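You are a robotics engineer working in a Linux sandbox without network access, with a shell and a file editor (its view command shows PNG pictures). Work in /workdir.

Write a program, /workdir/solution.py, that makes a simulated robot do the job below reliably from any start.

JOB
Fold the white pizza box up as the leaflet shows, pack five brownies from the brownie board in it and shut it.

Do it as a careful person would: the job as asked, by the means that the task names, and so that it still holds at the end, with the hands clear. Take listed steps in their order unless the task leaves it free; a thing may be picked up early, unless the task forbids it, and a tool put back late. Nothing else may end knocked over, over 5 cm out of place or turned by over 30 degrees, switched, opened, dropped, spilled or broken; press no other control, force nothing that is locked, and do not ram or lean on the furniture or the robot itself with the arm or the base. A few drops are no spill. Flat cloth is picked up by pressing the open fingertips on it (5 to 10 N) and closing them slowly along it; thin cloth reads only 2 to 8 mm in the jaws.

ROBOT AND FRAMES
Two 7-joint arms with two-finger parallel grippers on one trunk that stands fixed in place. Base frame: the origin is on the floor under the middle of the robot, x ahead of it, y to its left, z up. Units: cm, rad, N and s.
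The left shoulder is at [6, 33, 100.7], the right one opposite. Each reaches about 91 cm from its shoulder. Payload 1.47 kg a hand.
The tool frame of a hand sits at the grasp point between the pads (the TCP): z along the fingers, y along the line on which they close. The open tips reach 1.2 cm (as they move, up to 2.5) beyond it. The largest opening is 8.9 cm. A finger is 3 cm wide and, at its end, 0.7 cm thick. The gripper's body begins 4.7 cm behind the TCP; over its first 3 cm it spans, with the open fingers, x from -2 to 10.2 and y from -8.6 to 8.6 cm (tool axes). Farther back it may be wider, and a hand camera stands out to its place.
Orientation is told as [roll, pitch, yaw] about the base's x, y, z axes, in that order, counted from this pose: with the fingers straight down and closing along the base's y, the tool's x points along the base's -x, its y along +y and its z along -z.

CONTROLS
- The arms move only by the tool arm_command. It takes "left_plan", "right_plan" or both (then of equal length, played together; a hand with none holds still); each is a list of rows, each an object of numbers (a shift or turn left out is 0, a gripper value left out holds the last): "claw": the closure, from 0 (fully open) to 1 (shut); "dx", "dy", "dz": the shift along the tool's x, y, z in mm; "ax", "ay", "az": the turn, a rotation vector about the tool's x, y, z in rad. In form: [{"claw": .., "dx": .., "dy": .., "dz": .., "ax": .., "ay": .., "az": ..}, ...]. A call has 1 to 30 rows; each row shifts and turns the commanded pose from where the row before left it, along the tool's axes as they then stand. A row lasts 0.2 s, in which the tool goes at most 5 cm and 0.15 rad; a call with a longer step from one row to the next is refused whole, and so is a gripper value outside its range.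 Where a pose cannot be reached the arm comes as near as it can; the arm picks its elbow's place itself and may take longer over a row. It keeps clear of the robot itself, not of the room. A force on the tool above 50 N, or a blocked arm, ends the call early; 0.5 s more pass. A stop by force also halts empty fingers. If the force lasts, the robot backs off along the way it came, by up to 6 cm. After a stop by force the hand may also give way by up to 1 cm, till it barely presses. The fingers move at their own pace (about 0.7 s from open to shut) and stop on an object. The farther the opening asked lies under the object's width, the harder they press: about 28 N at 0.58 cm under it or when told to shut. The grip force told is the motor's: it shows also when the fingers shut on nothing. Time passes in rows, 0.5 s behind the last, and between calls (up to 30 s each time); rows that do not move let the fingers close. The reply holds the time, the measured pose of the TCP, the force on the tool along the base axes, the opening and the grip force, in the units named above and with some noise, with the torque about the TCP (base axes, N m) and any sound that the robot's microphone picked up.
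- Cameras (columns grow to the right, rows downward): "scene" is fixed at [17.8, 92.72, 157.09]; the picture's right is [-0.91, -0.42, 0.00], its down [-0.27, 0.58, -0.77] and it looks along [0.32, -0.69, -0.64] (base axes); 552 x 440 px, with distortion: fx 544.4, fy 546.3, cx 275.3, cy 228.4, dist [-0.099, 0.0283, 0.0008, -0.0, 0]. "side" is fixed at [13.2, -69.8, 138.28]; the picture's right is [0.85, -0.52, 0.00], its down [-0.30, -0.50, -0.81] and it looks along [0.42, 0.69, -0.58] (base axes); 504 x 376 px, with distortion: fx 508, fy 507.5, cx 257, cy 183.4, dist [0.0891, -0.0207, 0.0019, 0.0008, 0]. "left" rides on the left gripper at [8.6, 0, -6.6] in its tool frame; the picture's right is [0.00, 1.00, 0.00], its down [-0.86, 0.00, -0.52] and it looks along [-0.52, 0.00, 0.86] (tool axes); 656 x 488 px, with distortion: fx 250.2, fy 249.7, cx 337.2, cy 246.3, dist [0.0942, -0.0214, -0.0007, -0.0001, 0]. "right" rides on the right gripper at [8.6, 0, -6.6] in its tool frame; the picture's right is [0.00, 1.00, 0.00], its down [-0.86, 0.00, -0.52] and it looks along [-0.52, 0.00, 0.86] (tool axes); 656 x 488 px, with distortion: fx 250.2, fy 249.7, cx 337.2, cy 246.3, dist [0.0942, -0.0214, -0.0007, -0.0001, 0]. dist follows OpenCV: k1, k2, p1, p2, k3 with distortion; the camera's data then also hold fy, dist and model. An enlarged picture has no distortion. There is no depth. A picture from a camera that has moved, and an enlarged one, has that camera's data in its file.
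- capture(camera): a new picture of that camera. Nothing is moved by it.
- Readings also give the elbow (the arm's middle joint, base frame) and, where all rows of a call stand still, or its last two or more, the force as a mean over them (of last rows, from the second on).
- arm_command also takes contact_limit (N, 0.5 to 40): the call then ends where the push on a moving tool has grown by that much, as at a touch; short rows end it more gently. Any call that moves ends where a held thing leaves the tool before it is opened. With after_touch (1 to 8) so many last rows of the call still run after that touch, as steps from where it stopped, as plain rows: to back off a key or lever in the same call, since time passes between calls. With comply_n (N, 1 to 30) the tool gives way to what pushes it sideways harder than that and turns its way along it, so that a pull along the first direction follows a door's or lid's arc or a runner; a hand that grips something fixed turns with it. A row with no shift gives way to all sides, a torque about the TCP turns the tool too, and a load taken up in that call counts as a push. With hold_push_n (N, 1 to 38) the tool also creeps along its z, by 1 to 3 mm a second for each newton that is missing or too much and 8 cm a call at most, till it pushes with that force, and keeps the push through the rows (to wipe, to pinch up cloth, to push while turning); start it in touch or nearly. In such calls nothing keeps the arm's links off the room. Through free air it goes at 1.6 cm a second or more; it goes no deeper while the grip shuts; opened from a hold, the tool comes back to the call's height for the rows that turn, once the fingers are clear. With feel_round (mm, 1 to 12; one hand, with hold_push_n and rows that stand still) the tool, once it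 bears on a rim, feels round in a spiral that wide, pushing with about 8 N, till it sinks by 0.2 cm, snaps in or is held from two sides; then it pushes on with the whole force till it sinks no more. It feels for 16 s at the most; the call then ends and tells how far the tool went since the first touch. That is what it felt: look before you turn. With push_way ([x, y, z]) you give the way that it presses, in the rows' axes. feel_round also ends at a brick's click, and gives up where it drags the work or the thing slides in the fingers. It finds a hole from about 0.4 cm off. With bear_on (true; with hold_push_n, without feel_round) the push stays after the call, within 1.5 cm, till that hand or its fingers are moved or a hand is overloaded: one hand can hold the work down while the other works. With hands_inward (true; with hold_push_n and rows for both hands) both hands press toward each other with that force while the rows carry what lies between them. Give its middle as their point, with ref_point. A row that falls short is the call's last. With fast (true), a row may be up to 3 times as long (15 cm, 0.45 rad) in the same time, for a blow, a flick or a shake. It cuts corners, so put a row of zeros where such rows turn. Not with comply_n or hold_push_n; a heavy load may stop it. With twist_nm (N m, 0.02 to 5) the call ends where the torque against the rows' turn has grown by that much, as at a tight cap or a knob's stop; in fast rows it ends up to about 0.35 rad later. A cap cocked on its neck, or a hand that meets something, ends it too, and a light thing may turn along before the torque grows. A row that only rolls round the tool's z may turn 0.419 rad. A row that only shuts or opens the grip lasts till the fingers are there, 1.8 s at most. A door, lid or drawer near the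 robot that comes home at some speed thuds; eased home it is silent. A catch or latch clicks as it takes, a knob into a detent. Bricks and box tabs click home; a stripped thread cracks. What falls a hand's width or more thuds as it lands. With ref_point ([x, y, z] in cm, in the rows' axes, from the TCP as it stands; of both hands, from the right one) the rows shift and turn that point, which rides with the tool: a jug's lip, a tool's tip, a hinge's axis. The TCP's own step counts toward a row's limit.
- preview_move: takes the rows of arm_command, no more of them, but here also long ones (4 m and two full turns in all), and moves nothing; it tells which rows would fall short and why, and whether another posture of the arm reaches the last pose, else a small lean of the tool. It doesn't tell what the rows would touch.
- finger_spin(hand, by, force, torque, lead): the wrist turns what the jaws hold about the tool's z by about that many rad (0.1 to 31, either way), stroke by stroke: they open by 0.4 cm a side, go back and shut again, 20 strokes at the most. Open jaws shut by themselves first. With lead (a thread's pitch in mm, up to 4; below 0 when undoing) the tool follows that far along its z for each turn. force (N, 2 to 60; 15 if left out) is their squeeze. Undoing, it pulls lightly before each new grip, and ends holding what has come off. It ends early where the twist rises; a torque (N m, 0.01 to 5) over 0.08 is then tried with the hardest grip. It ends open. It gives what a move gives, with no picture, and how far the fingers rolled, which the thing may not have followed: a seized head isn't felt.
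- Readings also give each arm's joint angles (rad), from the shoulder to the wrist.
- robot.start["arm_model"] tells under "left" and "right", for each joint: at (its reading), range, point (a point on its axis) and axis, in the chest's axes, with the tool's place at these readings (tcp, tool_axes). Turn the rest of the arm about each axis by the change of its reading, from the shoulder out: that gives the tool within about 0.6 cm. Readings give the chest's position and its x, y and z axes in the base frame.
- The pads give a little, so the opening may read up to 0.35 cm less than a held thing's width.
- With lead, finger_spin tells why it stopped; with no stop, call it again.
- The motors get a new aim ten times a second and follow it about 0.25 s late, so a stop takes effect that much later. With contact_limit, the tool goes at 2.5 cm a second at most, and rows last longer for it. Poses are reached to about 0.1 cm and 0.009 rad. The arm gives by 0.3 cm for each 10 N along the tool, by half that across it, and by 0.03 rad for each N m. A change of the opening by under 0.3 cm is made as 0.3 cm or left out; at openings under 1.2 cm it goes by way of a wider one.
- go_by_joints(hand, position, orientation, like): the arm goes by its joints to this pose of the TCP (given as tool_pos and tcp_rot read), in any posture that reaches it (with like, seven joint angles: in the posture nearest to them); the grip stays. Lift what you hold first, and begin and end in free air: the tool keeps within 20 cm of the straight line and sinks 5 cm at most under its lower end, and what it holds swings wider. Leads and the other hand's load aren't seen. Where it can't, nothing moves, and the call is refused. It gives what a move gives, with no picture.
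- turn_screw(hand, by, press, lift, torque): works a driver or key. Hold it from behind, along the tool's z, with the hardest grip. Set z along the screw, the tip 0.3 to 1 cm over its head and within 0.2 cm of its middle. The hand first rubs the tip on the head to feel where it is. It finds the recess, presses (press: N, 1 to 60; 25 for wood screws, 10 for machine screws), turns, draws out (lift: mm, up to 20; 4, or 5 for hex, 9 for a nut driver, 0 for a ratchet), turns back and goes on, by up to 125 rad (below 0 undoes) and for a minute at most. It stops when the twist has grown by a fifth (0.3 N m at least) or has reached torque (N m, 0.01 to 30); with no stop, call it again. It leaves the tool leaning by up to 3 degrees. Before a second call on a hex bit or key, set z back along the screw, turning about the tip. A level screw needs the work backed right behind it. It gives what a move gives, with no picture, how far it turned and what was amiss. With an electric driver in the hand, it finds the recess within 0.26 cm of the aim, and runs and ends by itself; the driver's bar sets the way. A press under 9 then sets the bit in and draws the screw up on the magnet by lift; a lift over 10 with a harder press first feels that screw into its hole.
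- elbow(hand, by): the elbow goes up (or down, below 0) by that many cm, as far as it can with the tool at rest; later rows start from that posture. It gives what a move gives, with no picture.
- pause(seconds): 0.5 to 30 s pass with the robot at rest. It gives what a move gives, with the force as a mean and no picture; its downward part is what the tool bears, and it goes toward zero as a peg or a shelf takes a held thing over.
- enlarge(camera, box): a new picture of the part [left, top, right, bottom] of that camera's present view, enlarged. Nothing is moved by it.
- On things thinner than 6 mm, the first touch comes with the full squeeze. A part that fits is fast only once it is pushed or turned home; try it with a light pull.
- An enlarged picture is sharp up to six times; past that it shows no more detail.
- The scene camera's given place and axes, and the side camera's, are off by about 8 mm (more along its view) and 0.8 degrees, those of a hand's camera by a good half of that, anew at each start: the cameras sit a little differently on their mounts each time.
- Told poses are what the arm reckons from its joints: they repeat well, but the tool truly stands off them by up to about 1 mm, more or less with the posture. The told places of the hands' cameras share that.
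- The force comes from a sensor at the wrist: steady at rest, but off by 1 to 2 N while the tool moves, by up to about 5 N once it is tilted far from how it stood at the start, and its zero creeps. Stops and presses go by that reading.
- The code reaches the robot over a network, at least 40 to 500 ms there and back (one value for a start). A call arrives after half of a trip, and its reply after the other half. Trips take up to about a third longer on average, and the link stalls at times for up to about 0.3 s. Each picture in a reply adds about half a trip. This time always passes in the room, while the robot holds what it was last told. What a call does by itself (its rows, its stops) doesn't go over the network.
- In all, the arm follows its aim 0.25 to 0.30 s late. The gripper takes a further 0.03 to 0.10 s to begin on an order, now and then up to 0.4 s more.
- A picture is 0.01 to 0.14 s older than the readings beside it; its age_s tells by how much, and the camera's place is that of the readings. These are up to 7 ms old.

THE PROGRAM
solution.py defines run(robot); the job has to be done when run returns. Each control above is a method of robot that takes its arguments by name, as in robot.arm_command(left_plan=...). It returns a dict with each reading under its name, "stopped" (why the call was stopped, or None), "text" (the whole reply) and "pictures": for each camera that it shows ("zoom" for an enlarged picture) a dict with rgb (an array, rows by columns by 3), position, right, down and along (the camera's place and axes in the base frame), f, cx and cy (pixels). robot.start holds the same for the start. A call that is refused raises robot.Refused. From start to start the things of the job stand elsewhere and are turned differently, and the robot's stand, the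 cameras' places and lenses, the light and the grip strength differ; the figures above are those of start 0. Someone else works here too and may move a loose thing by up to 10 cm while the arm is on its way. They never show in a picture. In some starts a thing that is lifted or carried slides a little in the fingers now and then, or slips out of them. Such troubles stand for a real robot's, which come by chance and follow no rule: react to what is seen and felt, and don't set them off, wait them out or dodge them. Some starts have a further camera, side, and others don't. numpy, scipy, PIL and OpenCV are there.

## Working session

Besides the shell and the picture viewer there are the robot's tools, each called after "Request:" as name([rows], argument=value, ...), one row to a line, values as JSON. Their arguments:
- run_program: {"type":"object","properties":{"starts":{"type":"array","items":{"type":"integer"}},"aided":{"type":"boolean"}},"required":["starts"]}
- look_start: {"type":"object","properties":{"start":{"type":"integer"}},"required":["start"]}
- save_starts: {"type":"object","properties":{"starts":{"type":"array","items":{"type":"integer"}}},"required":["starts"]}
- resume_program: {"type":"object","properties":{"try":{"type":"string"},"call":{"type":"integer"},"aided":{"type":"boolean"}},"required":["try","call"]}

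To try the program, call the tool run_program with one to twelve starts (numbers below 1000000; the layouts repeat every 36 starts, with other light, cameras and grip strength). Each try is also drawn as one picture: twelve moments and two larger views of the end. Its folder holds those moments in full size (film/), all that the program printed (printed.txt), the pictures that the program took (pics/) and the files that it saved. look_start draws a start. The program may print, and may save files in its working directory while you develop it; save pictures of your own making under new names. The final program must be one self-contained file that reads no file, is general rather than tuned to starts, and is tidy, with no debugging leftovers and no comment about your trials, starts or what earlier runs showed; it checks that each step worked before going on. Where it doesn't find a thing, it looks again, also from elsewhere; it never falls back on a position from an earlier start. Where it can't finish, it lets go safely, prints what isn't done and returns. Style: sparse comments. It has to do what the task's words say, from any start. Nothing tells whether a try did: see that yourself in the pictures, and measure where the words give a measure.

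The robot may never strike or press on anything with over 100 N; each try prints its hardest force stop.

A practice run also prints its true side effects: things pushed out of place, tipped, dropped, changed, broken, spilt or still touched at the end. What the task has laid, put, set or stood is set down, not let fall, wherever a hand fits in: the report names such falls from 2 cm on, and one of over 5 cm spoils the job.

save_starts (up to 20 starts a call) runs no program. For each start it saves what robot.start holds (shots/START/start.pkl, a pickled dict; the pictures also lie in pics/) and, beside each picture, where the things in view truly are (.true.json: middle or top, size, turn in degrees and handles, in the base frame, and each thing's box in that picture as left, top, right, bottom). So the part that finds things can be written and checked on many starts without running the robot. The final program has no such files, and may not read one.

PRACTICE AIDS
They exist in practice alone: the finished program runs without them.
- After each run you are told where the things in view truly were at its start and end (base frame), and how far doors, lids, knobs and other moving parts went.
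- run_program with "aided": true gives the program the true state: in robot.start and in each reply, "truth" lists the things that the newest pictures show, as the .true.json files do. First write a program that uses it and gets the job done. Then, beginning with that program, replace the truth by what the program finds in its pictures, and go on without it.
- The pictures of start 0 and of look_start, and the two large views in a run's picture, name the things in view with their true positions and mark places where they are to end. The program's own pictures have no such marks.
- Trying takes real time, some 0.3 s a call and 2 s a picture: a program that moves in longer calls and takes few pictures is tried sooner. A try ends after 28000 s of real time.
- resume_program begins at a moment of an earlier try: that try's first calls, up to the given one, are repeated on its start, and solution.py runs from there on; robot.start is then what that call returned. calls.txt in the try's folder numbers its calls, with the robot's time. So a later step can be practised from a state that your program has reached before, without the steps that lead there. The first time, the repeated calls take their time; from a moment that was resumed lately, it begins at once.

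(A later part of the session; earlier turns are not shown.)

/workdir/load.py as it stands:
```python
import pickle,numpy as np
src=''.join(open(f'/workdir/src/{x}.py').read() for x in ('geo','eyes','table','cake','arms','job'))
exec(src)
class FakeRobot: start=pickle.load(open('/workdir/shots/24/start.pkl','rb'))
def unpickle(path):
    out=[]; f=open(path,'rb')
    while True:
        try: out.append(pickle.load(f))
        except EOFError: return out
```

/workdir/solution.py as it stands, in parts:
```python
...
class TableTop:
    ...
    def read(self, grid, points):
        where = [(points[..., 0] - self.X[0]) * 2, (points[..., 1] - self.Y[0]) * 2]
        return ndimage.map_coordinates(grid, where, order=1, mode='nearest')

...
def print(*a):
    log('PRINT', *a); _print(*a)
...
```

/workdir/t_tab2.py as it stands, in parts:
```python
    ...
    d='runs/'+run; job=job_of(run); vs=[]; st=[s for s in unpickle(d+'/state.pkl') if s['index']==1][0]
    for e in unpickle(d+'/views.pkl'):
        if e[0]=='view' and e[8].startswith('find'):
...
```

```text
truly, at the start (base frame, cm): white pizza box middle [64.8, -1.0, 74.2], turned -3.0 degrees; brownie middle [64.7, -25.4, 76.1], turned 71.0 degrees; white pizza box inside top [64.8, -0.8, 74.3], turned -3.0 degrees; brownie middle [79.5, -34.5, 76.0], turned 69.0 degrees; brownie middle [74.0, -24.7, 76.1], turned 73.0 degrees; brownie middle [71.5, -31.7, 76.0], turned 67.0 degrees; brownie middle [82.0, -27.5, 76.1], turned 76.0 degrees; white pizza box left back ear middle [53.6, 11.7, 74.2], turned to 0.0 degrees (shut 90.0, open 0.0); white pizza box left side middle [53.1, -0.5, 74.2], turned to -0.0 degrees (shut 90.0, open 0.0); white pizza box left lid wing middle [55.2, 23.7, 74.2], turned to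 0.0 degrees (shut 90.0, open 0.0); white pizza box back wall middle [65.3, 11.2, 74.2], turned to 0.0 degrees (shut 90.0, open 0.0); white pizza box left front ear middle [52.5, -12.7, 74.2], turned to -0.0 degrees (shut 90.0, open 0.0); white pizza box lid middle [65.9, 22.9, 74.2], turned to 0.0 degrees (shut 90.0, open 0.0); brownie board middle [72.7, -28.2, 74.7], turned 71.0 degrees; white pizza box inner wall middle [63.9, -19.0, 74.1], turned to -0.0 degrees (shut 90.0, open 0.0); white pizza box front wall middle [64.2, -13.2, 74.2], turned to 0.0 degrees (shut 90.0, open 0.0)
truly, at the end (base frame, cm): white pizza box middle [56.0, 1.2, 74.1], turned 0.0 degrees; brownie middle [61.2, 5.0, 75.2], turned 90.0 degrees; white pizza box inside top [56.0, 1.4, 74.3], turned 0.0 degrees; brownie middle [61.1, -1.8, 75.2], turned 90.0 degrees; brownie middle [56.1, 1.5, 75.2], turned 90.0 degrees; brownie middle [51.1, 5.0, 75.2], turned 90.0 degrees; brownie middle [51.1, -1.9, 75.2], turned 90.0 degrees; white pizza box wall top middle [56.0, -8.2, 79.3], turned to 82.1 degrees (shut 90.0, open 0.0); white pizza box front wall middle [56.0, -8.5, 76.7], turned to 89.5 degrees (shut 90.0, open 0.0); white pizza box right front ear middle [62.2, -8.1, 76.7], turned to 89.6 degrees (shut 90.0, open 0.0); white pizza box inner wall middle [56.0, -7.8, 76.8], turned to 97.0 degrees (shut 90.0, open 0.0); white pizza box back wall middle [56.0, 10.9, 76.7], turned to 88.9 degrees (shut 90.0, open 0.0); white pizza box lid flap middle [56.0, -7.4, 76.5], turned to 86.9 degrees (shut 90.0, open 0.0); white pizza box right back ear middle [62.3, 10.5, 76.7], turned to 89.5 degrees (shut 90.0, open 0.0); white pizza box left front ear middle [49.7, -8.2, 76.7], turned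 to 89.6 degrees (shut 90.0, open 0.0); white pizza box left back ear middle [49.6, 10.5, 76.7], turned to 89.5 degrees (shut 90.0, open 0.0)
truly, parts that move: white pizza box left back ear turns from 90 (shut) to 0 (open) degrees: 0 at the start, -17.1 to 157.8 on the way, 89.5 at the end; white pizza box left side turns from 90 (shut) to 0 (open) degrees: -0 at the start, -0.7 to 142.4 on the way, 89.5 at the end; white pizza box left lid wing turns from 90 (shut) to 0 (open) degrees: 0 at the start, -0.6 to 160.8 on the way, 93.5 at the end; white pizza box back wall turns from 90 (shut) to 0 (open) degrees: 0 at the start, -0.8 to 90.5 on the way, 88.9 at the end; white pizza box left front ear turns from 90 (shut) to 0 (open) degrees: -0 at the start, -17.1 to 150.8 on the way, 89.6 at the end; white pizza box lid turns from 90 (shut) to 0 (open) degrees: 0 at the start, -1.2 to 93.1 on the way, 93.1 at the end; white pizza box inner wall turns from 90 (shut) to 0 (open) degrees: -0 at the start, -0.1 to 109 on the way, 97 at the end; white pizza box front wall turns from 90 (shut) to 0 (open) degrees: 0 at the start, -0.1 to 90.7 on the way, 89.5 at the end
fold the far wing up: stopped in row 3 (right hand): the force on the tool passed its limit at 50 N (the readings are from after the stop)
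The box is folded, holds five brownies and is shut.

start 149: the program ran to its end; ended at 677 s after 388 calls; force stops 0; side effects: none; picture: runs/106_start149/film.png
truly, at the start (base frame, cm): white pizza box middle [55.4, -5.9, 74.2], turned 33.0 degrees; brownie middle [72.6, -35.0, 76.1], turned -103.0 degrees; white pizza box inside top [55.3, -5.8, 74.3], turned 33.0 degrees; brownie middle [63.5, -36.8, 76.0], turned -100.0 degrees; brownie middle [56.8, -27.8, 76.2], turned -105.0 degrees; brownie middle [65.1, -29.6, 76.2], turned -106.0 degrees; brownie middle [55.2, -35.0, 76.0], turned -97.0 degrees; white pizza box back wall middle [48.7, 4.3, 74.2], turned to 0.0 degrees (shut 90.0, open 0.0); white pizza box left back ear middle [38.9, -2.2, 74.2], turned to 0.0 degrees (shut 90.0, open 0.0); white pizza box left side middle [45.6, -12.4, 74.2], turned to 0.1 degrees (shut 90.0, open 0.0); white pizza box lid middle [42.2, 14.0, 74.2], turned to -0.0 degrees (shut 90.0, open 0.0); white pizza box left lid wing middle [33.1, 8.4, 74.1], turned to 0.0 degrees (shut 90.0, open 0.0); white pizza box right back ear middle [58.5, 10.7, 74.2], turned to 0.0 degrees (shut 90.0, open 0.0); white pizza box right side middle [65.2, 0.5, 74.2], turned to -0.0 degrees (shut 90.0, open 0.0); white pizza box right lid wing middle [51.0, 20.2, 74.2], turned to 0.0 degrees (shut 90.0, open 0.0); white pizza box front wall middle [62.2, -16.1, 74.2], turned to -0.0 degrees (shut 90.0, open 0.0)
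truly, at the end (base frame, cm): white pizza box middle [49.4, 1.1, 74.1], turned 0.0 degrees; brownie middle [54.5, 4.9, 75.2], turned -90.0 degrees; white pizza box inside top [49.4, 1.2, 74.3], turned 0.0 degrees; brownie middle [54.4, -2.0, 75.2], turned -90.0 degrees; brownie middle [49.5, 1.6, 75.2], turned -90.0 degrees; brownie middle [44.4, 4.9, 75.2], turned -90.0 degrees; brownie middle [44.4, -1.8, 75.2], turned -90.0 degrees; white pizza box wall top middle [49.3, -8.3, 79.3], turned to 81.6 degrees (shut 90.0, open 0.0); white pizza box front wall middle [49.3, -8.6, 76.7], turned to 89.5 degrees (shut 90.0, open 0.0); white pizza box inner wall middle [49.3, -7.9, 76.8], turned to 97.5 degrees (shut 90.0, open 0.0); white pizza box right front ear middle [55.6, -8.3, 76.7], turned to 89.6 degrees (shut 90.0, open 0.0); white pizza box lid flap middle [49.3, -7.5, 76.5], turned to 85.4 degrees (shut 90.0, open 0.0); white pizza box back wall middle [49.4, 10.8, 76.7], turned to 87.7 degrees (shut 90.0, open 0.0); white pizza box right back ear middle [55.7, 10.4, 76.7], turned to 89.4 degrees (shut 90.0, open 0.0); white pizza box left front ear middle [43.1, -8.2, 76.7], turned to 89.6 degrees (shut 90.0, open 0.0); white pizza box left back ear middle [43.1, 10.4, 76.7], turned to 89.6 degrees (shut 90.0, open 0.0)
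truly, parts that move: white pizza box back wall turns from 90 (shut) to 0 (open) degrees: 0 at the start, -0.6 to 90.5 on the way, 87.7 at the end; white pizza box left back ear turns from 90 (shut) to 0 (open) degrees: 0 at the start, -12.1 to 154.9 on the way, 89.6 at the end; white pizza box left side turns from 90 (shut) to 0 (open) degrees: 0.1 at the start, 0.1 to 140.4 on the way, 89.6 at the end; white pizza box lid turns from 90 (shut) to 0 (open) degrees: -0 at the start, -1.3 to 94.4 on the way, 94.4 at the end; white pizza box left lid wing turns from 90 (shut) to 0 (open) degrees: 0 at the start, 0 to 160.4 on the way, 93.3 at the end; white pizza box right back ear turns from 90 (shut) to 0 (open) degrees: 0 at the start, -8.4 to 154.7 on the way, 89.4 at the end; white pizza box right side turns from 90 (shut) to 0 (open) degrees: -0 at the start, -0 to 138.6 on the way, 89.6 at the end; white pizza box right lid wing turns from 90 (shut) to 0 (open) degrees: 0 at the start, 0 to 159.6 on the way, 92.7 at the end
The box is folded, holds five brownies and is shut.

start 158: the program ran to its end; ended at 698 s after 385 calls; force stops 0; side effects: none; picture: runs/106_start158/film.png
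truly, at the start (base frame, cm): white pizza box middle [55.3, -6.8, 74.2], turned -1.0 degrees; brownie middle [71.7, -37.5, 76.0], turned -113.0 degrees; white pizza box inside top [55.3, -6.6, 74.3], turned -1.0 degrees; brownie middle [65.2, -30.8, 76.1], turned -116.0 degrees; brownie middle [57.4, -27.6, 76.2], turned -115.0 degrees; brownie middle [54.5, -34.3, 76.1], turned -107.0 degrees; brownie middle [62.4, -37.6, 76.0], turned -110.0 degrees; white pizza box left back ear middle [43.8, 5.6, 74.2], turned to 0.0 degrees (shut 90.0, open 0.0); white pizza box left side middle [43.5, -6.6, 74.2], turned to -0.0 degrees (shut 90.0, open 0.0); white pizza box back wall middle [55.5, 5.5, 74.2], turned to 0.0 degrees (shut 90.0, open 0.0); white pizza box left lid wing middle [44.9, 17.7, 74.2], turned to 0.0 degrees (shut 90.0, open 0.0); white pizza box lid middle [55.6, 17.2, 74.2], turned to 0.0 degrees (shut 90.0, open 0.0); white pizza box left front ear middle [43.4, -18.8, 74.2], turned to -0.0 degrees (shut 90.0, open 0.0); white pizza box right back ear middle [67.2, 5.2, 74.1], turned to 0.0 degrees (shut 90.0, open 0.0); white pizza box front wall middle [55.1, -19.0, 74.2], turned to 0.0 degrees (shut 90.0, open 0.0); white pizza box right side middle [67.0, -6.9, 74.1], turned to 0.0 degrees (shut 90.0, open 0.0)
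truly, at the end (base frame, cm): white pizza box middle [48.7, 1.1, 74.1], turned 0.0 degrees; brownie middle [53.6, 5.0, 75.2], turned -90.0 degrees; white pizza box inside top [48.7, 1.3, 74.3], turned 0.0 degrees; brownie middle [53.7, -1.8, 75.2], turned 180.0 degrees; brownie middle [48.7, 1.7, 75.2], turned -90.0 degrees; brownie middle [43.6, 5.0, 75.2], turned -90.0 degrees; brownie middle [43.4, -1.8, 75.2], turned -90.0 degrees; white pizza box wall top middle [48.6, -8.2, 79.3], turned to 81.9 degrees (shut 90.0, open 0.0); white pizza box front wall middle [48.6, -8.5, 76.7], turned to 89.5 degrees (shut 90.0, open 0.0); white pizza box inner wall middle [48.6, -7.8, 76.8], turned to 97.2 degrees (shut 90.0, open 0.0); white pizza box right front ear middle [54.9, -8.3, 76.7], turned to 89.6 degrees (shut 90.0, open 0.0); white pizza box lid flap middle [48.6, -7.5, 76.5], turned to 88.1 degrees (shut 90.0, open 0.0); white pizza box back wall middle [48.8, 10.8, 76.7], turned to 89.9 degrees (shut 90.0, open 0.0); white pizza box right back ear middle [55.1, 10.4, 76.7], turned to 89.6 degrees (shut 90.0, open 0.0); white pizza box left front ear middle [42.4, -8.2, 76.7], turned to 89.6 degrees (shut 90.0, open 0.0); white pizza box left back ear middle [42.4, 10.5, 76.7], turned to 89.6 degrees (shut 90.0, open 0.0)
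truly, parts that move: white pizza box left back ear turns from 90 (shut) to 0 (open) degrees: 0 at the start, -14.7 to 156.2 on the way, 89.6 at the end; white pizza box left side turns from 90 (shut) to 0 (open) degrees: -0 at the start, -0 to 141.7 on the way, 89.4 at the end; white pizza box back wall turns from 90 (shut) to 0 (open) degrees: 0 at the start, -0.8 to 90.5 on the way, 89.9 at the end; white pizza box left lid wing turns from 90 (shut) to 0 (open) degrees: 0 at the start, 0 to 159.6 on the way, 93.2 at the end; white pizza box lid turns from 90 (shut) to 0 (open) degrees: 0 at the start, -1.2 to 92.1 on the way, 92.1 at the end; white pizza box left front ear turns from 90 (shut) to 0 (open) degrees: -0 at the start, -14.7 to 149.3 on the way, 89.6 at the end; white pizza box right back ear turns from 90 (shut) to 0 (open) degrees: 0 at the start, -9.6 to 154.4 on the way, 89.6 at the end; white pizza box front wall turns from 90 (shut) to 0 (open) degrees: 0 at the start, 0 to 90.6 on the way, 89.5 at the end
pack a brownie: the brownie is not in the fingers
The box is folded, holds five brownies and is shut.

start 164: the program ran to its end; ended at 660 s after 359 calls; force stops 0; side effects: none; picture: runs/106_start164/film.png
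truly, at the start (base frame, cm): white pizza box middle [61.0, -10.7, 74.2], turned 7.0 degrees; brownie middle [75.6, -36.5, 76.1], turned -93.0 degrees; white pizza box inside top [61.0, -10.5, 74.3], turned 7.0 degrees; brownie middle [67.8, -28.5, 76.2], turned -98.0 degrees; brownie middle [76.3, -29.2, 76.2], turned -99.0 degrees; brownie middle [84.4, -33.6, 76.0], turned -95.0 degrees; brownie middle [67.1, -35.7, 76.2], turned -90.0 degrees; white pizza box left back ear middle [48.0, 0.1, 74.2], turned to -0.0 degrees (shut 90.0, open 0.0); white pizza box left lid wing middle [47.6, 12.2, 74.2], turned to -0.0 degrees (shut 90.0, open 0.0); white pizza box left side middle [49.3, -12.0, 74.2], turned to -0.0 degrees (shut 90.0, open 0.0); white pizza box back wall middle [59.6, 1.5, 74.2], turned to 0.0 degrees (shut 90.0, open 0.0); white pizza box lid middle [58.3, 13.1, 74.2], turned to 0.0 degrees (shut 90.0, open 0.0); white pizza box left front ear middle [50.7, -24.2, 74.2], turned to -0.0 degrees (shut 90.0, open 0.0); white pizza box right back ear middle [71.2, 2.7, 74.2], turned to -0.0 degrees (shut 90.0, open 0.0); white pizza box lid flap middle [57.0, 24.3, 74.2], turned to -0.0 degrees (shut 90.0, open 0.0); white pizza box inner wall middle [63.0, -28.5, 74.2], turned to -0.0 degrees (shut 90.0, open 0.0)
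truly, at the end (base frame, cm): white pizza box middle [53.6, 1.0, 74.1], turned -1.0 degrees; brownie middle [58.7, 4.8, 75.2], turned -91.0 degrees; white pizza box inside top [53.6, 1.2, 74.3], turned -1.0 degrees; brownie middle [58.3, -2.2, 75.2], turned -91.0 degrees; brownie middle [53.2, 1.3, 75.2], turned -91.0 degrees; brownie middle [48.3, 4.9, 75.2], turned -91.0 degrees; brownie middle [48.1, -2.1, 75.2], turned -91.0 degrees; white pizza box wall top middle [53.4, -8.4, 79.3], turned to 81.9 degrees (shut 90.0, open 0.0); white pizza box front wall middle [53.4, -8.7, 76.7], turned to 89.5 degrees (shut 90.0, open 0.0); white pizza box inner wall middle [53.4, -8.0, 76.8], turned to 97.2 degrees (shut 90.0, open 0.0); white pizza box right front ear middle [59.6, -8.5, 76.7], turned to 89.6 degrees (shut 90.0, open 0.0); white pizza box lid flap middle [53.4, -7.5, 76.5], turned to 85.4 degrees (shut 90.0, open 0.0); white pizza box back wall middle [53.8, 10.7, 76.7], turned to 87.7 degrees (shut 90.0, open 0.0); white pizza box right back ear middle [60.1, 10.2, 76.7], turned to 89.5 degrees (shut 90.0, open 0.0); white pizza box left front ear middle [47.1, -8.2, 76.7], turned to 89.6 degrees (shut 90.0, open 0.0); white pizza box left back ear middle [47.4, 10.4, 76.7], turned to 89.8 degrees (shut 90.0, open 0.0)
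truly, parts that move: white pizza box left back ear turns from 90 (shut) to 0 (open) degrees: -0 at the start, -13.8 to 157.6 on the way, 89.8 at the end; white pizza box left lid wing turns from 90 (shut) to 0 (open) degrees: -0 at the start, -0 to 159.9 on the way, 93.1 at the end; white pizza box left side turns from 90 (shut) to 0 (open) degrees: -0 at the start, -0 to 141.2 on the way, 89.6 at the end; white pizza box back wall turns from 90 (shut) to 0 (open) degrees: 0 at the start, -0.8 to 90.5 on the way, 87.7 at the end; white pizza box lid turns from 90 (shut) to 0 (open) degrees: 0 at the start, -1.2 to 94.4 on the way, 94.4 at the end; white pizza box left front ear turns from 90 (shut) to 0 (open) degrees: -0 at the start, -13.8 to 149.4 on the way, 89.6 at the end; white pizza box right back ear turns from 90 (shut) to 0 (open) degrees: -0 at the start, -9 to 154 on the way, 89.5 at the end; white pizza box lid flap turns from 90 (shut) to 0 (open) degrees: -0 at the start, -0 to 100.1 on the way, 85.4 at the end
The box is folded, holds five brownies and is shut.

start 161: the program ran to its end; ended at 739 s after 373 calls; force stops 0; side effects: none; picture: runs/106_start161/film.png
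truly, at the start (base frame, cm): white pizza box middle [62.3, 9.7, 74.2], turned 24.0 degrees; brownie middle [57.8, -24.1, 75.9], turned -85.0 degrees; white pizza box inside top [62.2, 9.8, 74.3], turned 24.0 degrees; brownie middle [57.8, -16.7, 75.9], turned -93.0 degrees; brownie middle [66.3, -24.2, 75.9], turned -88.0 degrees; brownie middle [74.8, -20.6, 75.9], turned -91.0 degrees; brownie middle [66.3, -16.8, 75.9], turned -94.0 degrees; white pizza box left back ear middle [46.6, 16.1, 74.2], turned to -0.0 degrees (shut 90.0, open 0.0); white pizza box left side middle [51.6, 4.9, 74.2], turned to -0.0 degrees (shut 90.0, open 0.0); white pizza box back wall middle [57.3, 20.9, 74.2], turned to -0.1 degrees (shut 90.0, open 0.0); white pizza box left lid wing middle [42.6, 27.5, 74.1], turned to 0.0 degrees (shut 90.0, open 0.0); white pizza box left front ear middle [56.6, -6.3, 74.2], turned to 0.0 degrees (shut 90.0, open 0.0); white pizza box lid middle [52.6, 31.6, 74.1], turned to 0.1 degrees (shut 90.0, open 0.0); white pizza box front wall middle [67.3, -1.5, 74.2], turned to 0.0 degrees (shut 90.0, open 0.0); brownie board middle [66.3, -20.5, 74.5], turned -91.0 degrees; white pizza box right back ear middle [68.0, 25.6, 74.2], turned to -0.0 degrees (shut 90.0, open 0.0)
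truly, at the end (base frame, cm): white pizza box middle [49.5, 0.7, 74.1], turned 0.0 degrees; brownie middle [54.2, 4.4, 75.2], turned -90.0 degrees; white pizza box inside top [49.5, 0.9, 74.3], turned 0.0 degrees; brownie middle [54.2, -2.4, 75.2], turned -90.0 degrees; brownie middle [49.2, 1.1, 75.2], turned -90.0 degrees; brownie middle [44.2, 4.5, 75.2], turned -90.0 degrees; brownie middle [44.1, -2.3, 75.2], turned -90.0 degrees; white pizza box wall top middle [49.4, -8.6, 79.3], turned to 81.8 degrees (shut 90.0, open 0.0); white pizza box front wall middle [49.4, -8.9, 76.7], turned to 89.5 degrees (shut 90.0, open 0.0); white pizza box inner wall middle [49.4, -8.2, 76.8], turned to 97.3 degrees (shut 90.0, open 0.0); white pizza box right front ear middle [55.6, -8.7, 76.7], turned to 89.6 degrees (shut 90.0, open 0.0); white pizza box lid flap middle [49.4, -7.9, 76.5], turned to 88.1 degrees (shut 90.0, open 0.0); white pizza box back wall middle [49.5, 10.4, 76.7], turned to 89.9 degrees (shut 90.0, open 0.0); white pizza box right back ear middle [55.8, 10.0, 76.7], turned to 89.6 degrees (shut 90.0, open 0.0); white pizza box left front ear middle [43.1, -8.6, 76.7], turned to 89.6 degrees (shut 90.0, open 0.0); white pizza box left back ear middle [43.2, 10.1, 76.7], turned to 89.6 degrees (shut 90.0, open 0.0)
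truly, parts that move: white pizza box left back ear turns from 90 (shut) to 0 (open) degrees: -0 at the start, -16.6 to 153.6 on the way, 89.6 at the end; white pizza box left side turns from 90 (shut) to 0 (open) degrees: -0 at the start, -0 to 142.2 on the way, 89.4 at the end; white pizza box back wall turns from 90 (shut) to 0 (open) degrees: -0.1 at the start, -0.4 to 90.5 on the way, 89.9 at the end; white pizza box left lid wing turns from 90 (shut) to 0 (open) degrees: 0 at the start, 0 to 161.8 on the way, 94.6 at the end; white pizza box left front ear turns from 90 (shut) to 0 (open) degrees: 0 at the start, -16.7 to 148.3 on the way, 89.6 at the end; white pizza box lid turns from 90 (shut) to 0 (open) degrees: 0.1 at the start, -1.3 to 92.1 on the way, 92.1 at the end; white pizza box front wall turns from 90 (shut) to 0 (open) degrees: 0 at the start, -0.1 to 90.6 on the way, 89.5 at the end; white pizza box right back ear turns from 90 (shut) to 0 (open) degrees: -0 at the start, -9 to 154.8 on the way, 89.6 at the end
The box is folded, holds five brownies and is shut.

start 163: the program ran to its end; ended at 689 s after 368 calls; force stops 0; side effects: none; picture: runs/106_start163/film.png
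truly, at the start (base frame, cm): white pizza box middle [63.3, 17.9, 74.2], turned 5.0 degrees; brownie middle [62.4, -17.5, 75.9], turned 108.0 degrees; white pizza box inside top [63.3, 18.1, 74.3], turned 5.0 degrees; brownie middle [72.6, -22.3, 75.9], turned 104.0 degrees; brownie middle [70.6, -15.2, 75.9], turned 111.0 degrees; brownie middle [55.3, -23.4, 75.9], turned 106.0 degrees; brownie middle [64.4, -24.6, 75.9], turned 102.0 degrees; brownie board middle [63.4, -21.1, 74.5], turned 106.0 degrees; white pizza box left side middle [51.6, 16.9, 74.2], turned to 0.0 degrees (shut 90.0, open 0.0); white pizza box left front ear middle [52.7, 4.7, 74.2], turned to -0.0 degrees (shut 90.0, open 0.0); white pizza box left back ear middle [50.6, 29.0, 74.2], turned to 0.0 degrees (shut 90.0, open 0.0); white pizza box front wall middle [64.4, 5.7, 74.2], turned to -0.0 degrees (shut 90.0, open 0.0); white pizza box wall top middle [64.6, 2.8, 74.2], turned to 0.0 degrees (shut 90.0, open 0.0); white pizza box inner wall middle [64.9, 0.0, 74.2], turned to 0.0 degrees (shut 90.0, open 0.0); white pizza box back wall middle [62.2, 30.1, 74.2], turned to 0.0 degrees (shut 90.0, open 0.0); white pizza box left lid wing middle [50.5, 41.1, 74.2], turned to 0.0 degrees (shut 90.0, open 0.0)
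truly, at the end (base frame, cm): white pizza box middle [53.3, 3.0, 74.1], turned -1.0 degrees; brownie middle [58.2, 6.7, 75.2], turned 89.0 degrees; white pizza box inside top [53.3, 3.2, 74.3], turned -1.0 degrees; brownie middle [58.3, -0.1, 75.2], turned 89.0 degrees; brownie middle [53.1, 3.4, 75.2], turned 89.0 degrees; brownie middle [48.3, 6.8, 75.2], turned 89.0 degrees; brownie middle [48.1, 0.0, 75.2], turned 89.0 degrees; white pizza box wall top middle [53.2, -6.3, 79.3], turned to 82.2 degrees (shut 90.0, open 0.0); white pizza box front wall middle [53.2, -6.7, 76.7], turned to 89.5 degrees (shut 90.0, open 0.0); white pizza box inner wall middle [53.2, -6.0, 76.8], turned to 96.9 degrees (shut 90.0, open 0.0); white pizza box right front ear middle [59.4, -6.4, 76.7], turned to 89.6 degrees (shut 90.0, open 0.0); white pizza box lid flap middle [53.2, -5.5, 76.5], turned to 85.3 degrees (shut 90.0, open 0.0); white pizza box back wall middle [53.5, 12.8, 76.7], turned to 87.7 degrees (shut 90.0, open 0.0); white pizza box right back ear middle [59.8, 12.2, 76.7], turned to 89.5 degrees (shut 90.0, open 0.0); white pizza box left front ear middle [46.9, -6.2, 76.7], turned to 89.6 degrees (shut 90.0, open 0.0); white pizza box left back ear middle [47.2, 12.4, 76.7], turned to 89.7 degrees (shut 90.0, open 0.0)
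truly, parts that move: white pizza box left side turns from 90 (shut) to 0 (open) degrees: 0 at the start, -0.1 to 141.7 on the way, 89.6 at the end; white pizza box left front ear turns from 90 (shut) to 0 (open) degrees: -0 at the start, -14.8 to 148.9 on the way, 89.6 at the end; white pizza box left back ear turns from 90 (shut) to 0 (open) degrees: 0 at the start, -14.8 to 156 on the way, 89.7 at the end; white pizza box front wall turns from 90 (shut) to 0 (open) degrees: -0 at the start, -0.1 to 90.6 on the way, 89.5 at the end; white pizza box wall top turns from 90 (shut) to 0 (open) degrees: 0 at the start, 0 to 97.3 on the way, 82.2 at the end; white pizza box inner wall turns from 90 (shut) to 0 (open) degrees: 0 at the start, -0.4 to 108.3 on the way, 96.9 at the end; white pizza box back wall turns from 90 (shut) to 0 (open) degrees: 0 at the start, -0.4 to 90.5 on the way, 87.7 at the end; white pizza box left lid wing turns from 90 (shut) to 0 (open) degrees: 0 at the start, 0 to 157.1 on the way, 91.5 at the end
The box is folded, holds five brownies and is shut.
```

```bash
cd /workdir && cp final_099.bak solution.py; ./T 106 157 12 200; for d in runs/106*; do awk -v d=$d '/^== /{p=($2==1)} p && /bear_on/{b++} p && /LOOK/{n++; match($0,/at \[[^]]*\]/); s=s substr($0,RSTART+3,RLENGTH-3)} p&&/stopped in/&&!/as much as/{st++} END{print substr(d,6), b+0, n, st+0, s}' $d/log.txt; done
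python3 - <<'E'
from load import *
import glob
for d in sorted(glob.glob('runs/106*')):
    B=[t for e in unpickle(d+'/views.pkl') if e[0]=='view' for t in e[7] or [] if t['name']=='brownie board']
    print(d[-3:], np.round(np.subtract(B[-1]['centre'],B[0]['centre']),1), B[-1]['yaw']-B[0]['yaw'],end=' | ')
E
```

```text
== 12 far wing up call 211 robot 415s real 713s
[212] 422 l(13.09 29.83 13.90) F(0 0 0) w0.00 r(-3.04 13.96 11.95) F(-1 0 0) w0.00   El[27,31,122,0.2,0.6,-0.2]
[213] 423 r(-3.10 22.01 1.45) F(-0 0 0) w0.00   Er[25,-15,115,0.7,0.9,0.1]
[214] 425 r(-2.92 21.96 0.37) F(-5 0 16) w0.00  
[215] 428 bear_on give 2.95 l(12.97 29.74 13.94) F(0 0 0) w0.00 r(-2.91 21.97 0.33) F(-10 -1 33) w0.00
[216] 430 l(15.42 25.35 0.62) F(0 0 0) w0.00 |r F(-10 -2 33)   El[32,30,115,0.1,0.9,-0.1]
[217] 431 l(15.51 25.48 -0.03) F(-1 -0 4) w0.00 |r F(-10 -1 33)  
[218] 433 l(14.51 25.51 -0.03) F(1 1 3) w0.00 |r F(-10 -1 33)  
[219] 434 l(14.46 25.51 -0.03) F(16 1 3) w0.00 |r F(-10 -2 33)  
[220] 435 l(14.45 25.53 -0.04) F(21 1 1) w0.00 |r F(-11 -2 34)  
[221] 436 l(14.36 25.64 0.18) F(22 1 -1) w0.00 |r F(-11 -2 34) fW=3 
[222] 437 l(14.28 25.66 0.72) F(19 1 -1) w0.00 |r F(-11 -2 34) fW=10 
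[223] 438 l(14.16 25.68 1.18) F(23 2 0) w0.00 |r F(-11 -2 34) fW=17 
[224] 439 l(14.01 25.71 1.23) F(-0 0 0) w0.00 fW=4 stopped in row 3 (right hand): the force on the tool passed its limit at 50 N (the reading
PRINT fold the far wing up: stopped in row 3 (right hand): the force on the tool passed its limit at 50 N (the readings are from after the stop)
[225] 441 ease_off l(14.08 25.72 1.31) F(0 -0 -0) w0.00 r(-3.09 23.87 5.39) F(0 0 -0) w0.00
[226] 443 l(14.12 25.70 1.57) F(0 -0 0) w0.00 r(-3.09 23.86 5.38) F(0 0 -0) w0.00  
[227] 445 l(14.07 25.72 14.26) F(-0 -0 0) w0.00 r(-3.01 23.84 14.05) F(0 0 -0) w0.00   El[28,31,121,0.1,0.7,0.0]
[228] 448 l(-2.88 15.99 17.17) F(-0 0 -0) w0.00 r(2.88 -15.03 16.73) F(-0 0 -0) w0.00   El[14,30,129,0.2,0.1,0.1] Er[19,-26,127,0.6,0.3,-0.3]
  LOOK True 230/294 1.1s at [55.86  1.16 74.  ] 0.2 true ([55.9, 1.2, 74.2], 0.0) fbe=88 ffe=90 fs=90 fW=4 flap=41 fw=88 iw=94!97 nbe=92 nfe=90 ns=89 nW=94 wt=94!82
[231] 452 l(12.98 29.87 14.22) F(-0 0 -0) w0.00 r(-2.98 13.99 11.91) F(-0 -0 -0) w0.00   El[27,32,122,0.0,0.6,-0.0] Er[21,-21,123,0.7,0.5,0.0]
[232] 454 r(-2.98 22.00 1.41) F(0 -0 -0) w0.00   Er[25,-15,115,0.7,0.9,0.1]
[233] 456 r(-2.91 21.94 0.30) F(-4 0 16) w0.08  
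[234] 458 bear_on give 2.94 l(12.95 29.83 14.32) F(-0 0 -0) w0.00 r(-2.92 21.93 0.31) F(-11 -3 34) w0.08
[235] 460 l(15.39 25.52 0.91) F(0 0 -0) w0.00 |r F(-11 -3 34)   El[32,31,116,0.1,0.9,0.0]
[236] 462 l(15.46 25.60 -0.03) F(-2 1 5) w0.00 |r F(-10 -2 33)  
[237] 463 l(14.56 25.52 -0.03) F(4 -0 2) w0.00 |r F(-10 -3 33)  
[238] 464 l(14.49 25.58 -0.03) F(19 0 2) w0.00 |r F(-11 -3 34)  
[239] 466 l(14.46 25.59 0.25) F(19 1 0) w0.00 |r F(-11 -3 34) fW=8 
[240] 467 l(14.36 25.62 0.76) F(19 1 0) w0.00 |r F(-11 -3 34) fW=14 
[241] 468 l(14.20 25.68 1.21) F(20 1 2) w0.00 |r F(-11 -3 34) fW=21 
[242] 469 l(13.87 25.67 1.95) F(21 1 6) w0.00 |r F(-11 -3 33) fW=32 
[243] 472 l(15.53 25.57 0.28) F(0 -0 0) w0.00 |r F(-11 -3 33) fW=12 
[244] 475 l(7.13 25.50 1.37) F(0 -0 5) w0.00 |r F(-11 -2 33) fW=160  El[26,31,122,0.1,0.6,0.0]
[246] 484 l(15.28 25.54 7.86) F(0 0 0) w0.00 |r F(-9 -1 33) fW=94 
[247] 485 ease_off l(15.32 25.53 7.80) F(0 0 0) w0.00 r(-3.08 22.75 2.50) F(-1 0 0) w0.00
[248] 487 r(-3.10 22.83 9.96) F(-1 0 0) w0.00  
[249] 490 l(8.06 30.04 14.99) F(0 -0 0) w0.00 r(-0.06 0.07 15.04) F(-0 -0 -1) w0.00   Er[20,-20,124,0.8,0.5,-0.3]
[250] 492 l(-2.82 15.97 16.93) F(-0 -0 0) w0.00 r(2.95 -14.86 17.13) F(-0 1 0) w0.00   El[14,30,129,0.3,0.1,0.1]
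  LOOK True 242/309 1.0s at [55.88  1.26 74.  ] 0.2 true ([55.9, 1.3, 74.2], 0.0) fbe=88 ffe=90 fs=89 fW=96 flap=41 fw=87 iw=94!97 nbe=94 nfe=90 ns=89 nW=94 wt=95!82
106_start138 1 1 0 [51.59 11.51 73.99]
106_start139 0 1 0 [49.12 10.19 73.97]
106_start142 0 1 0 [54.31  9.99 74.09]
106_start144 2 3 0 [50.78  0.57 74.  ][47.61  6.51 74.  ][44.78 10.04 74.  ]
106_start146 2 2 0 [56.66 -0.46 74.  ][54.03  9.92 74.  ]
106_start149 1 3 0 [52.38  8.88 74.05][50.35  9.8  74.05][49.92  9.96 74.05]
106_start156 1 2 0 [51.5   8.54 74.  ][49.66  9.87 74.  ]
106_start157 1 2 0 [57.38  9.56 74.  ][56.51  9.8  74.  ]
106_start158 1 2 0 [51.25  4.78 73.99][49.44 10.13 73.99]
106_start161 1 3 0 [53.2  12.18 73.97][50.5  11.95 73.97][49.93 11.95 73.97]
106_start163 0 1 0 [52.65 11.61 73.98]
106_start164 1 1 0 [54.28  9.99 73.99]
138 [0. 0. 0.] 0.0 | 139 [0. 0. 0.] 0.0 | 142 [0. 0. 0.] 0.0 | 144 [-0.1  0.5 -0.2] -1.0 | 146 [-0.2  0.5 -0.2] 0.0 | 149 [ 0.   0.1 -0.2] 0.0 | 156 [ 0.1  0.3 -0.2] -1.0 | 157 [ 0.   0.1 -0.2] -1.0 | 158 [-0.1  0.  -0.2] 1.0 | 161 [0. 0. 0.] 0.0 | 163 [0. 0. 0.] 0.0 | 164 [-0.1  0.1 -0.2] 0.0 | 
```

```bash
cd /workdir && ./M final && cp solution.py final_107.bak && awk 'length>120' solution.py | wc -l; grep -nE "open\(|pickle|truth|imwrite|log\(|TODO|start [0-9]|run [0-9]" solution.py; python3 -m pyflakes solution.py 2>&1 | head; python3 - <<'E'
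import ast,re
s=open('/workdir/solution.py').read(); t=ast.parse(s)
names=[n.name for n in ast.walk(t) if isinstance(n,(ast.FunctionDef,ast.ClassDef))]+[x.id for n in t.body if isinstance(n,ast.Assign) for tg in n.targets for x in ast.walk(tg) if isinstance(x,ast.Name)]
print('unused:',[n for n in set(names) if len(re.findall(r'\b'+n+r'\b',s))<2 and n!='run'], len(s.splitlines()))
E
grep -n "#" solution.py
```

```text
Tue Dec 29 16:18:53 2026
0
python3.13: No module named pyflakes
unused: [] 1675
101:# The blank, from the middle of its base: X across it, Y toward the lid.
465:        # Small brown islands are the tops of brownies.
509:        # Holes are nuts, unless they are large and grey like the card.
849:        # Slid along the table, the fingertip may jam.
925:    # Looking
997:    # Small moves
1056:    # Placing the blank
1145:    # Folding
1226:        # Pushed close above the wall's top, the lower of the two creases there gives first.
1340:    # Packing
1411:        # From over the box, the camera would not see past its wall.
1443:        # The fingers go down on both faces of the wall, and open.
1565:    # Shutting
1599:            # The wings of a lid that is bent already clear the ears only if the wall comes upright first.
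1605:        # The last strokes go forward, or the box would stand tipped back with its front raised.
```

Request:
run_program(starts=[165,166,167,168,169,170,171,172,173,174,175,176])

```text
start 165: the program ran to its end; ended at 617 s after 360 calls; force stops 0; side effects: none; picture: runs/107_start165/film.png
truly, at the start (base frame, cm): white pizza box middle [57.5, 5.4, 74.1], turned 15.0 degrees; brownie middle [56.5, -29.2, 75.9], turned -111.0 degrees; white pizza box inside top [57.5, 5.6, 74.3], turned 15.0 degrees; brownie middle [67.4, -26.3, 75.9], turned -120.0 degrees; brownie middle [59.8, -22.6, 75.9], turned -118.0 degrees; brownie middle [73.4, -33.4, 75.9], turned -116.0 degrees; brownie middle [64.2, -32.9, 75.9], turned -113.0 degrees; white pizza box left side middle [46.2, 2.4, 74.1], turned to 0.0 degrees (shut 90.0, open 0.0); white pizza box left back ear middle [43.1, 14.2, 74.1], turned to 0.0 degrees (shut 90.0, open 0.0); white pizza box back wall middle [54.4, 17.2, 74.1], turned to -0.0 degrees (shut 90.0, open 0.0); white pizza box left front ear middle [49.4, -9.4, 74.1], turned to -0.0 degrees (shut 90.0, open 0.0); white pizza box left lid wing middle [41.0, 26.2, 74.1], turned to 0.0 degrees (shut 90.0, open 0.0); white pizza box front wall middle [60.7, -6.4, 74.1], turned to -0.0 degrees (shut 90.0, open 0.0); white pizza box lid middle [51.5, 28.6, 74.1], turned to -0.0 degrees (shut 90.0, open 0.0); white pizza box right side middle [68.9, 8.4, 74.1], turned to 0.0 degrees (shut 90.0, open 0.0); white pizza box wall top middle [61.4, -9.2, 74.1], turned to -0.0 degrees (shut 90.0, open 0.0)
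truly, at the end (base frame, cm): white pizza box middle [53.3, 0.8, 74.1], turned 0.0 degrees; brownie middle [58.2, 4.5, 75.2], turned -91.0 degrees; white pizza box inside top [53.3, 0.9, 74.3], turned 0.0 degrees; brownie middle [58.4, -2.3, 75.2], turned -90.0 degrees; brownie middle [53.3, 1.1, 75.2], turned -90.0 degrees; brownie middle [48.4, 4.6, 75.2], turned -90.0 degrees; brownie middle [48.5, -2.2, 75.2], turned -90.0 degrees; white pizza box wall top middle [53.2, -8.6, 79.3], turned to 82.2 degrees (shut 90.0, open 0.0); white pizza box front wall middle [53.2, -8.9, 76.7], turned to 89.5 degrees (shut 90.0, open 0.0); white pizza box right front ear middle [59.4, -8.6, 76.7], turned to 89.6 degrees (shut 90.0, open 0.0); white pizza box inner wall middle [53.2, -8.2, 76.8], turned to 97.0 degrees (shut 90.0, open 0.0); white pizza box lid flap middle [53.2, -7.9, 76.5], turned to 88.2 degrees (shut 90.0, open 0.0); white pizza box back wall middle [53.4, 10.4, 76.7], turned to 90.0 degrees (shut 90.0, open 0.0); white pizza box right back ear middle [59.7, 10.0, 76.7], turned to 89.6 degrees (shut 90.0, open 0.0); white pizza box left front ear middle [46.9, -8.5, 76.7], turned to 89.6 degrees (shut 90.0, open 0.0); white pizza box left back ear middle [47.0, 10.2, 76.7], turned to 89.6 degrees (shut 90.0, open 0.0)
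truly, parts that move: white pizza box left side turns from 90 (shut) to 0 (open) degrees: 0 at the start, 0 to 141.5 on the way, 89.4 at the end; white pizza box left back ear turns from 90 (shut) to 0 (open) degrees: 0 at the start, -14.3 to 154.3 on the way, 89.6 at the end; white pizza box back wall turns from 90 (shut) to 0 (open) degrees: -0 at the start, -0.6 to 90.5 on the way, 90 at the end; white pizza box left front ear turns from 90 (shut) to 0 (open) degrees: -0 at the start, -14.3 to 148.5 on the way, 89.6 at the end; white pizza box left lid wing turns from 90 (shut) to 0 (open) degrees: 0 at the start, 0 to 158.7 on the way, 92.4 at the end; white pizza box front wall turns from 90 (shut) to 0 (open) degrees: -0 at the start, -0 to 90.7 on the way, 89.5 at the end; white pizza box lid turns from 90 (shut) to 0 (open) degrees: -0 at the start, -1.3 to 92.1 on the way, 92.1 at the end; white pizza box right side turns from 90 (shut) to 0 (open) degrees: 0 at the start, 0 to 138.2 on the way, 89.4 at the end
The box is folded, holds five brownies and is shut.

start 166: the program ran to its end; ended at 720 s after 376 calls; force stops 0; side effects: none; picture: runs/107_start166/film.png
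truly, at the start (base frame, cm): white pizza box middle [54.9, 0.7, 74.1], turned -20.0 degrees; brownie middle [66.5, -21.5, 75.9], turned 116.0 degrees; white pizza box inside top [54.9, 0.8, 74.3], turned -20.0 degrees; brownie middle [58.5, -24.5, 75.9], turned 113.0 degrees; brownie middle [61.2, -31.4, 75.9], turned 107.0 degrees; brownie middle [69.1, -28.4, 75.9], turned 109.0 degrees; brownie middle [51.9, -31.0, 75.9], turned 111.0 degrees; white pizza box left side middle [43.8, 4.6, 74.1], turned to 0.0 degrees (shut 90.0, open 0.0); white pizza box front wall middle [50.7, -10.9, 74.1], turned to -0.0 degrees (shut 90.0, open 0.0); white pizza box right side middle [65.9, -3.3, 74.1], turned to 0.0 degrees (shut 90.0, open 0.0); white pizza box back wall middle [59.0, 12.2, 74.1], turned to -0.0 degrees (shut 90.0, open 0.0); white pizza box wall top middle [49.7, -13.6, 74.1], turned to -0.0 degrees (shut 90.0, open 0.0); white pizza box left front ear middle [39.7, -6.9, 74.1], turned to -0.0 degrees (shut 90.0, open 0.0); white pizza box right front ear middle [61.7, -14.8, 74.1], turned to -0.0 degrees (shut 90.0, open 0.0); white pizza box left back ear middle [48.0, 16.1, 74.1], turned to 0.0 degrees (shut 90.0, open 0.0); white pizza box right back ear middle [70.0, 8.1, 74.1], turned to 0.0 degrees (shut 90.0, open 0.0)
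truly, at the end (base frame, cm): white pizza box middle [49.0, 0.9, 74.1], turned 0.0 degrees; brownie middle [53.8, 4.7, 75.2], turned 90.0 degrees; white pizza box inside top [49.0, 1.1, 74.3], turned 0.0 degrees; brownie middle [53.8, -2.1, 75.2], turned 90.0 degrees; brownie middle [48.8, 1.4, 75.2], turned 90.0 degrees; brownie middle [43.8, 4.7, 75.2], turned 90.0 degrees; brownie middle [43.7, -2.1, 75.2], turned 90.0 degrees; white pizza box wall top middle [48.9, -8.4, 79.3], turned to 82.3 degrees (shut 90.0, open 0.0); white pizza box front wall middle [48.9, -8.8, 76.7], turned to 89.5 degrees (shut 90.0, open 0.0); white pizza box inner wall middle [48.9, -8.1, 76.8], turned to 96.8 degrees (shut 90.0, open 0.0); white pizza box right front ear middle [55.2, -8.5, 76.7], turned to 89.6 degrees (shut 90.0, open 0.0); white pizza box lid flap middle [48.9, -7.7, 76.5], turned to 88.0 degrees (shut 90.0, open 0.0); white pizza box back wall middle [49.0, 10.6, 76.7], turned to 89.8 degrees (shut 90.0, open 0.0); white pizza box right back ear middle [55.3, 10.2, 76.7], turned to 89.6 degrees (shut 90.0, open 0.0); white pizza box left front ear middle [42.7, -8.4, 76.7], turned to 89.6 degrees (shut 90.0, open 0.0); white pizza box left back ear middle [42.7, 10.3, 76.7], turned to 89.6 degrees (shut 90.0, open 0.0)
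truly, parts that move: white pizza box left side turns from 90 (shut) to 0 (open) degrees: 0 at the start, 0 to 141.1 on the way, 89.5 at the end; white pizza box front wall turns from 90 (shut) to 0 (open) degrees: -0 at the start, -0.1 to 90.5 on the way, 89.5 at the end; white pizza box right side turns from 90 (shut) to 0 (open) degrees: 0 at the start, 0 to 140.4 on the way, 89.5 at the end; white pizza box back wall turns from 90 (shut) to 0 (open) degrees: -0 at the start, -0.3 to 90.5 on the way, 89.8 at the end; white pizza box wall top turns from 90 (shut) to 0 (open) degrees: -0 at the start, -0 to 96.3 on the way, 82.3 at the end; white pizza box left front ear turns from 90 (shut) to 0 (open) degrees: -0 at the start, -13.5 to 148 on the way, 89.6 at the end; white pizza box right front ear turns from 90 (shut) to 0 (open) degrees: -0 at the start, -12.2 to 149.3 on the way, 89.6 at the end; white pizza box left back ear turns from 90 (shut) to 0 (open) degrees: 0 at the start, -13.5 to 156.7 on the way, 89.6 at the end
The box is folded, holds five brownies and is shut.

start 167: the program ran to its end; ended at 641 s after 360 calls; force stops 0; side effects: none; picture: runs/107_start167/film.png
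truly, at the start (base frame, cm): white pizza box middle [58.2, 2.2, 74.1], turned 17.0 degrees; brownie middle [65.0, -25.0, 75.9], turned 115.0 degrees; white pizza box inside top [58.2, 2.3, 74.3], turned 17.0 degrees; brownie middle [58.6, -31.7, 75.9], turned 112.0 degrees; brownie middle [75.7, -28.7, 75.9], turned 110.0 degrees; brownie middle [67.8, -31.9, 75.9], turned 108.0 degrees; brownie middle [72.9, -21.8, 75.9], turned 117.0 degrees; white pizza box left back ear middle [43.5, 10.4, 74.1], turned to 0.0 degrees (shut 90.0, open 0.0); white pizza box left side middle [47.0, -1.2, 74.1], turned to 0.0 degrees (shut 90.0, open 0.0); white pizza box left lid wing middle [40.9, 22.3, 74.1], turned to 0.0 degrees (shut 90.0, open 0.0); white pizza box back wall middle [54.7, 13.9, 74.1], turned to -0.0 degrees (shut 90.0, open 0.0); white pizza box left front ear middle [50.6, -13.0, 74.1], turned to -0.0 degrees (shut 90.0, open 0.0); white pizza box lid middle [51.3, 25.1, 74.1], turned to -0.0 degrees (shut 90.0, open 0.0); brownie board middle [66.4, -28.5, 74.5], turned 112.0 degrees; white pizza box front wall middle [61.8, -9.5, 74.1], turned to -0.0 degrees (shut 90.0, open 0.0); white pizza box right back ear middle [65.9, 17.2, 74.1], turned to 0.0 degrees (shut 90.0, open 0.0)
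truly, at the end (base frame, cm): white pizza box middle [53.5, 1.1, 74.1], turned -1.0 degrees; brownie middle [58.6, 4.8, 75.2], turned 89.0 degrees; white pizza box inside top [53.5, 1.3, 74.3], turned -1.0 degrees; brownie middle [58.4, -2.0, 75.2], turned 89.0 degrees; brownie middle [53.2, 1.6, 75.2], turned 89.0 degrees; brownie middle [48.3, 5.2, 75.2], turned 89.0 degrees; brownie middle [48.3, -1.7, 75.2], turned 89.0 degrees; white pizza box wall top middle [53.3, -8.2, 79.3], turned to 82.0 degrees (shut 90.0, open 0.0); white pizza box front wall middle [53.3, -8.5, 76.7], turned to 89.5 degrees (shut 90.0, open 0.0); white pizza box inner wall middle [53.3, -7.8, 76.8], turned to 97.1 degrees (shut 90.0, open 0.0); white pizza box right front ear middle [59.6, -8.3, 76.7], turned to 89.6 degrees (shut 90.0, open 0.0); white pizza box lid flap middle [53.3, -7.5, 76.5], turned to 88.0 degrees (shut 90.0, open 0.0); white pizza box back wall middle [53.7, 10.8, 76.7], turned to 89.9 degrees (shut 90.0, open 0.0); white pizza box right back ear middle [60.0, 10.3, 76.7], turned to 90.0 degrees (shut 90.0, open 0.0); white pizza box left front ear middle [47.1, -8.1, 76.7], turned to 89.6 degrees (shut 90.0, open 0.0); white pizza box left back ear middle [47.4, 10.6, 76.7], turned to 89.6 degrees (shut 90.0, open 0.0)
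truly, parts that move: white pizza box left back ear turns from 90 (shut) to 0 (open) degrees: 0 at the start, -15.8 to 155.7 on the way, 89.6 at the end; white pizza box left side turns from 90 (shut) to 0 (open) degrees: 0 at the start, 0 to 141.9 on the way, 89.4 at the end; white pizza box left lid wing turns from 90 (shut) to 0 (open) degrees: 0 at the start, 0 to 157.4 on the way, 91.3 at the end; white pizza box back wall turns from 90 (shut) to 0 (open) degrees: -0 at the start, -0.7 to 90.5 on the way, 89.9 at the end; white pizza box left front ear turns from 90 (shut) to 0 (open) degrees: -0 at the start, -15.9 to 149.4 on the way, 89.6 at the end; white pizza box lid turns from 90 (shut) to 0 (open) degrees: -0 at the start, -1.1 to 92.2 on the way, 92.2 at the end; white pizza box front wall turns from 90 (shut) to 0 (open) degrees: -0 at the start, -0 to 90.7 on the way, 89.5 at the end; white pizza box right back ear turns from 90 (shut) to 0 (open) degrees: 0 at the start, -8.4 to 155.8 on the way, 90 at the end
The box is folded, holds five brownies and is shut.

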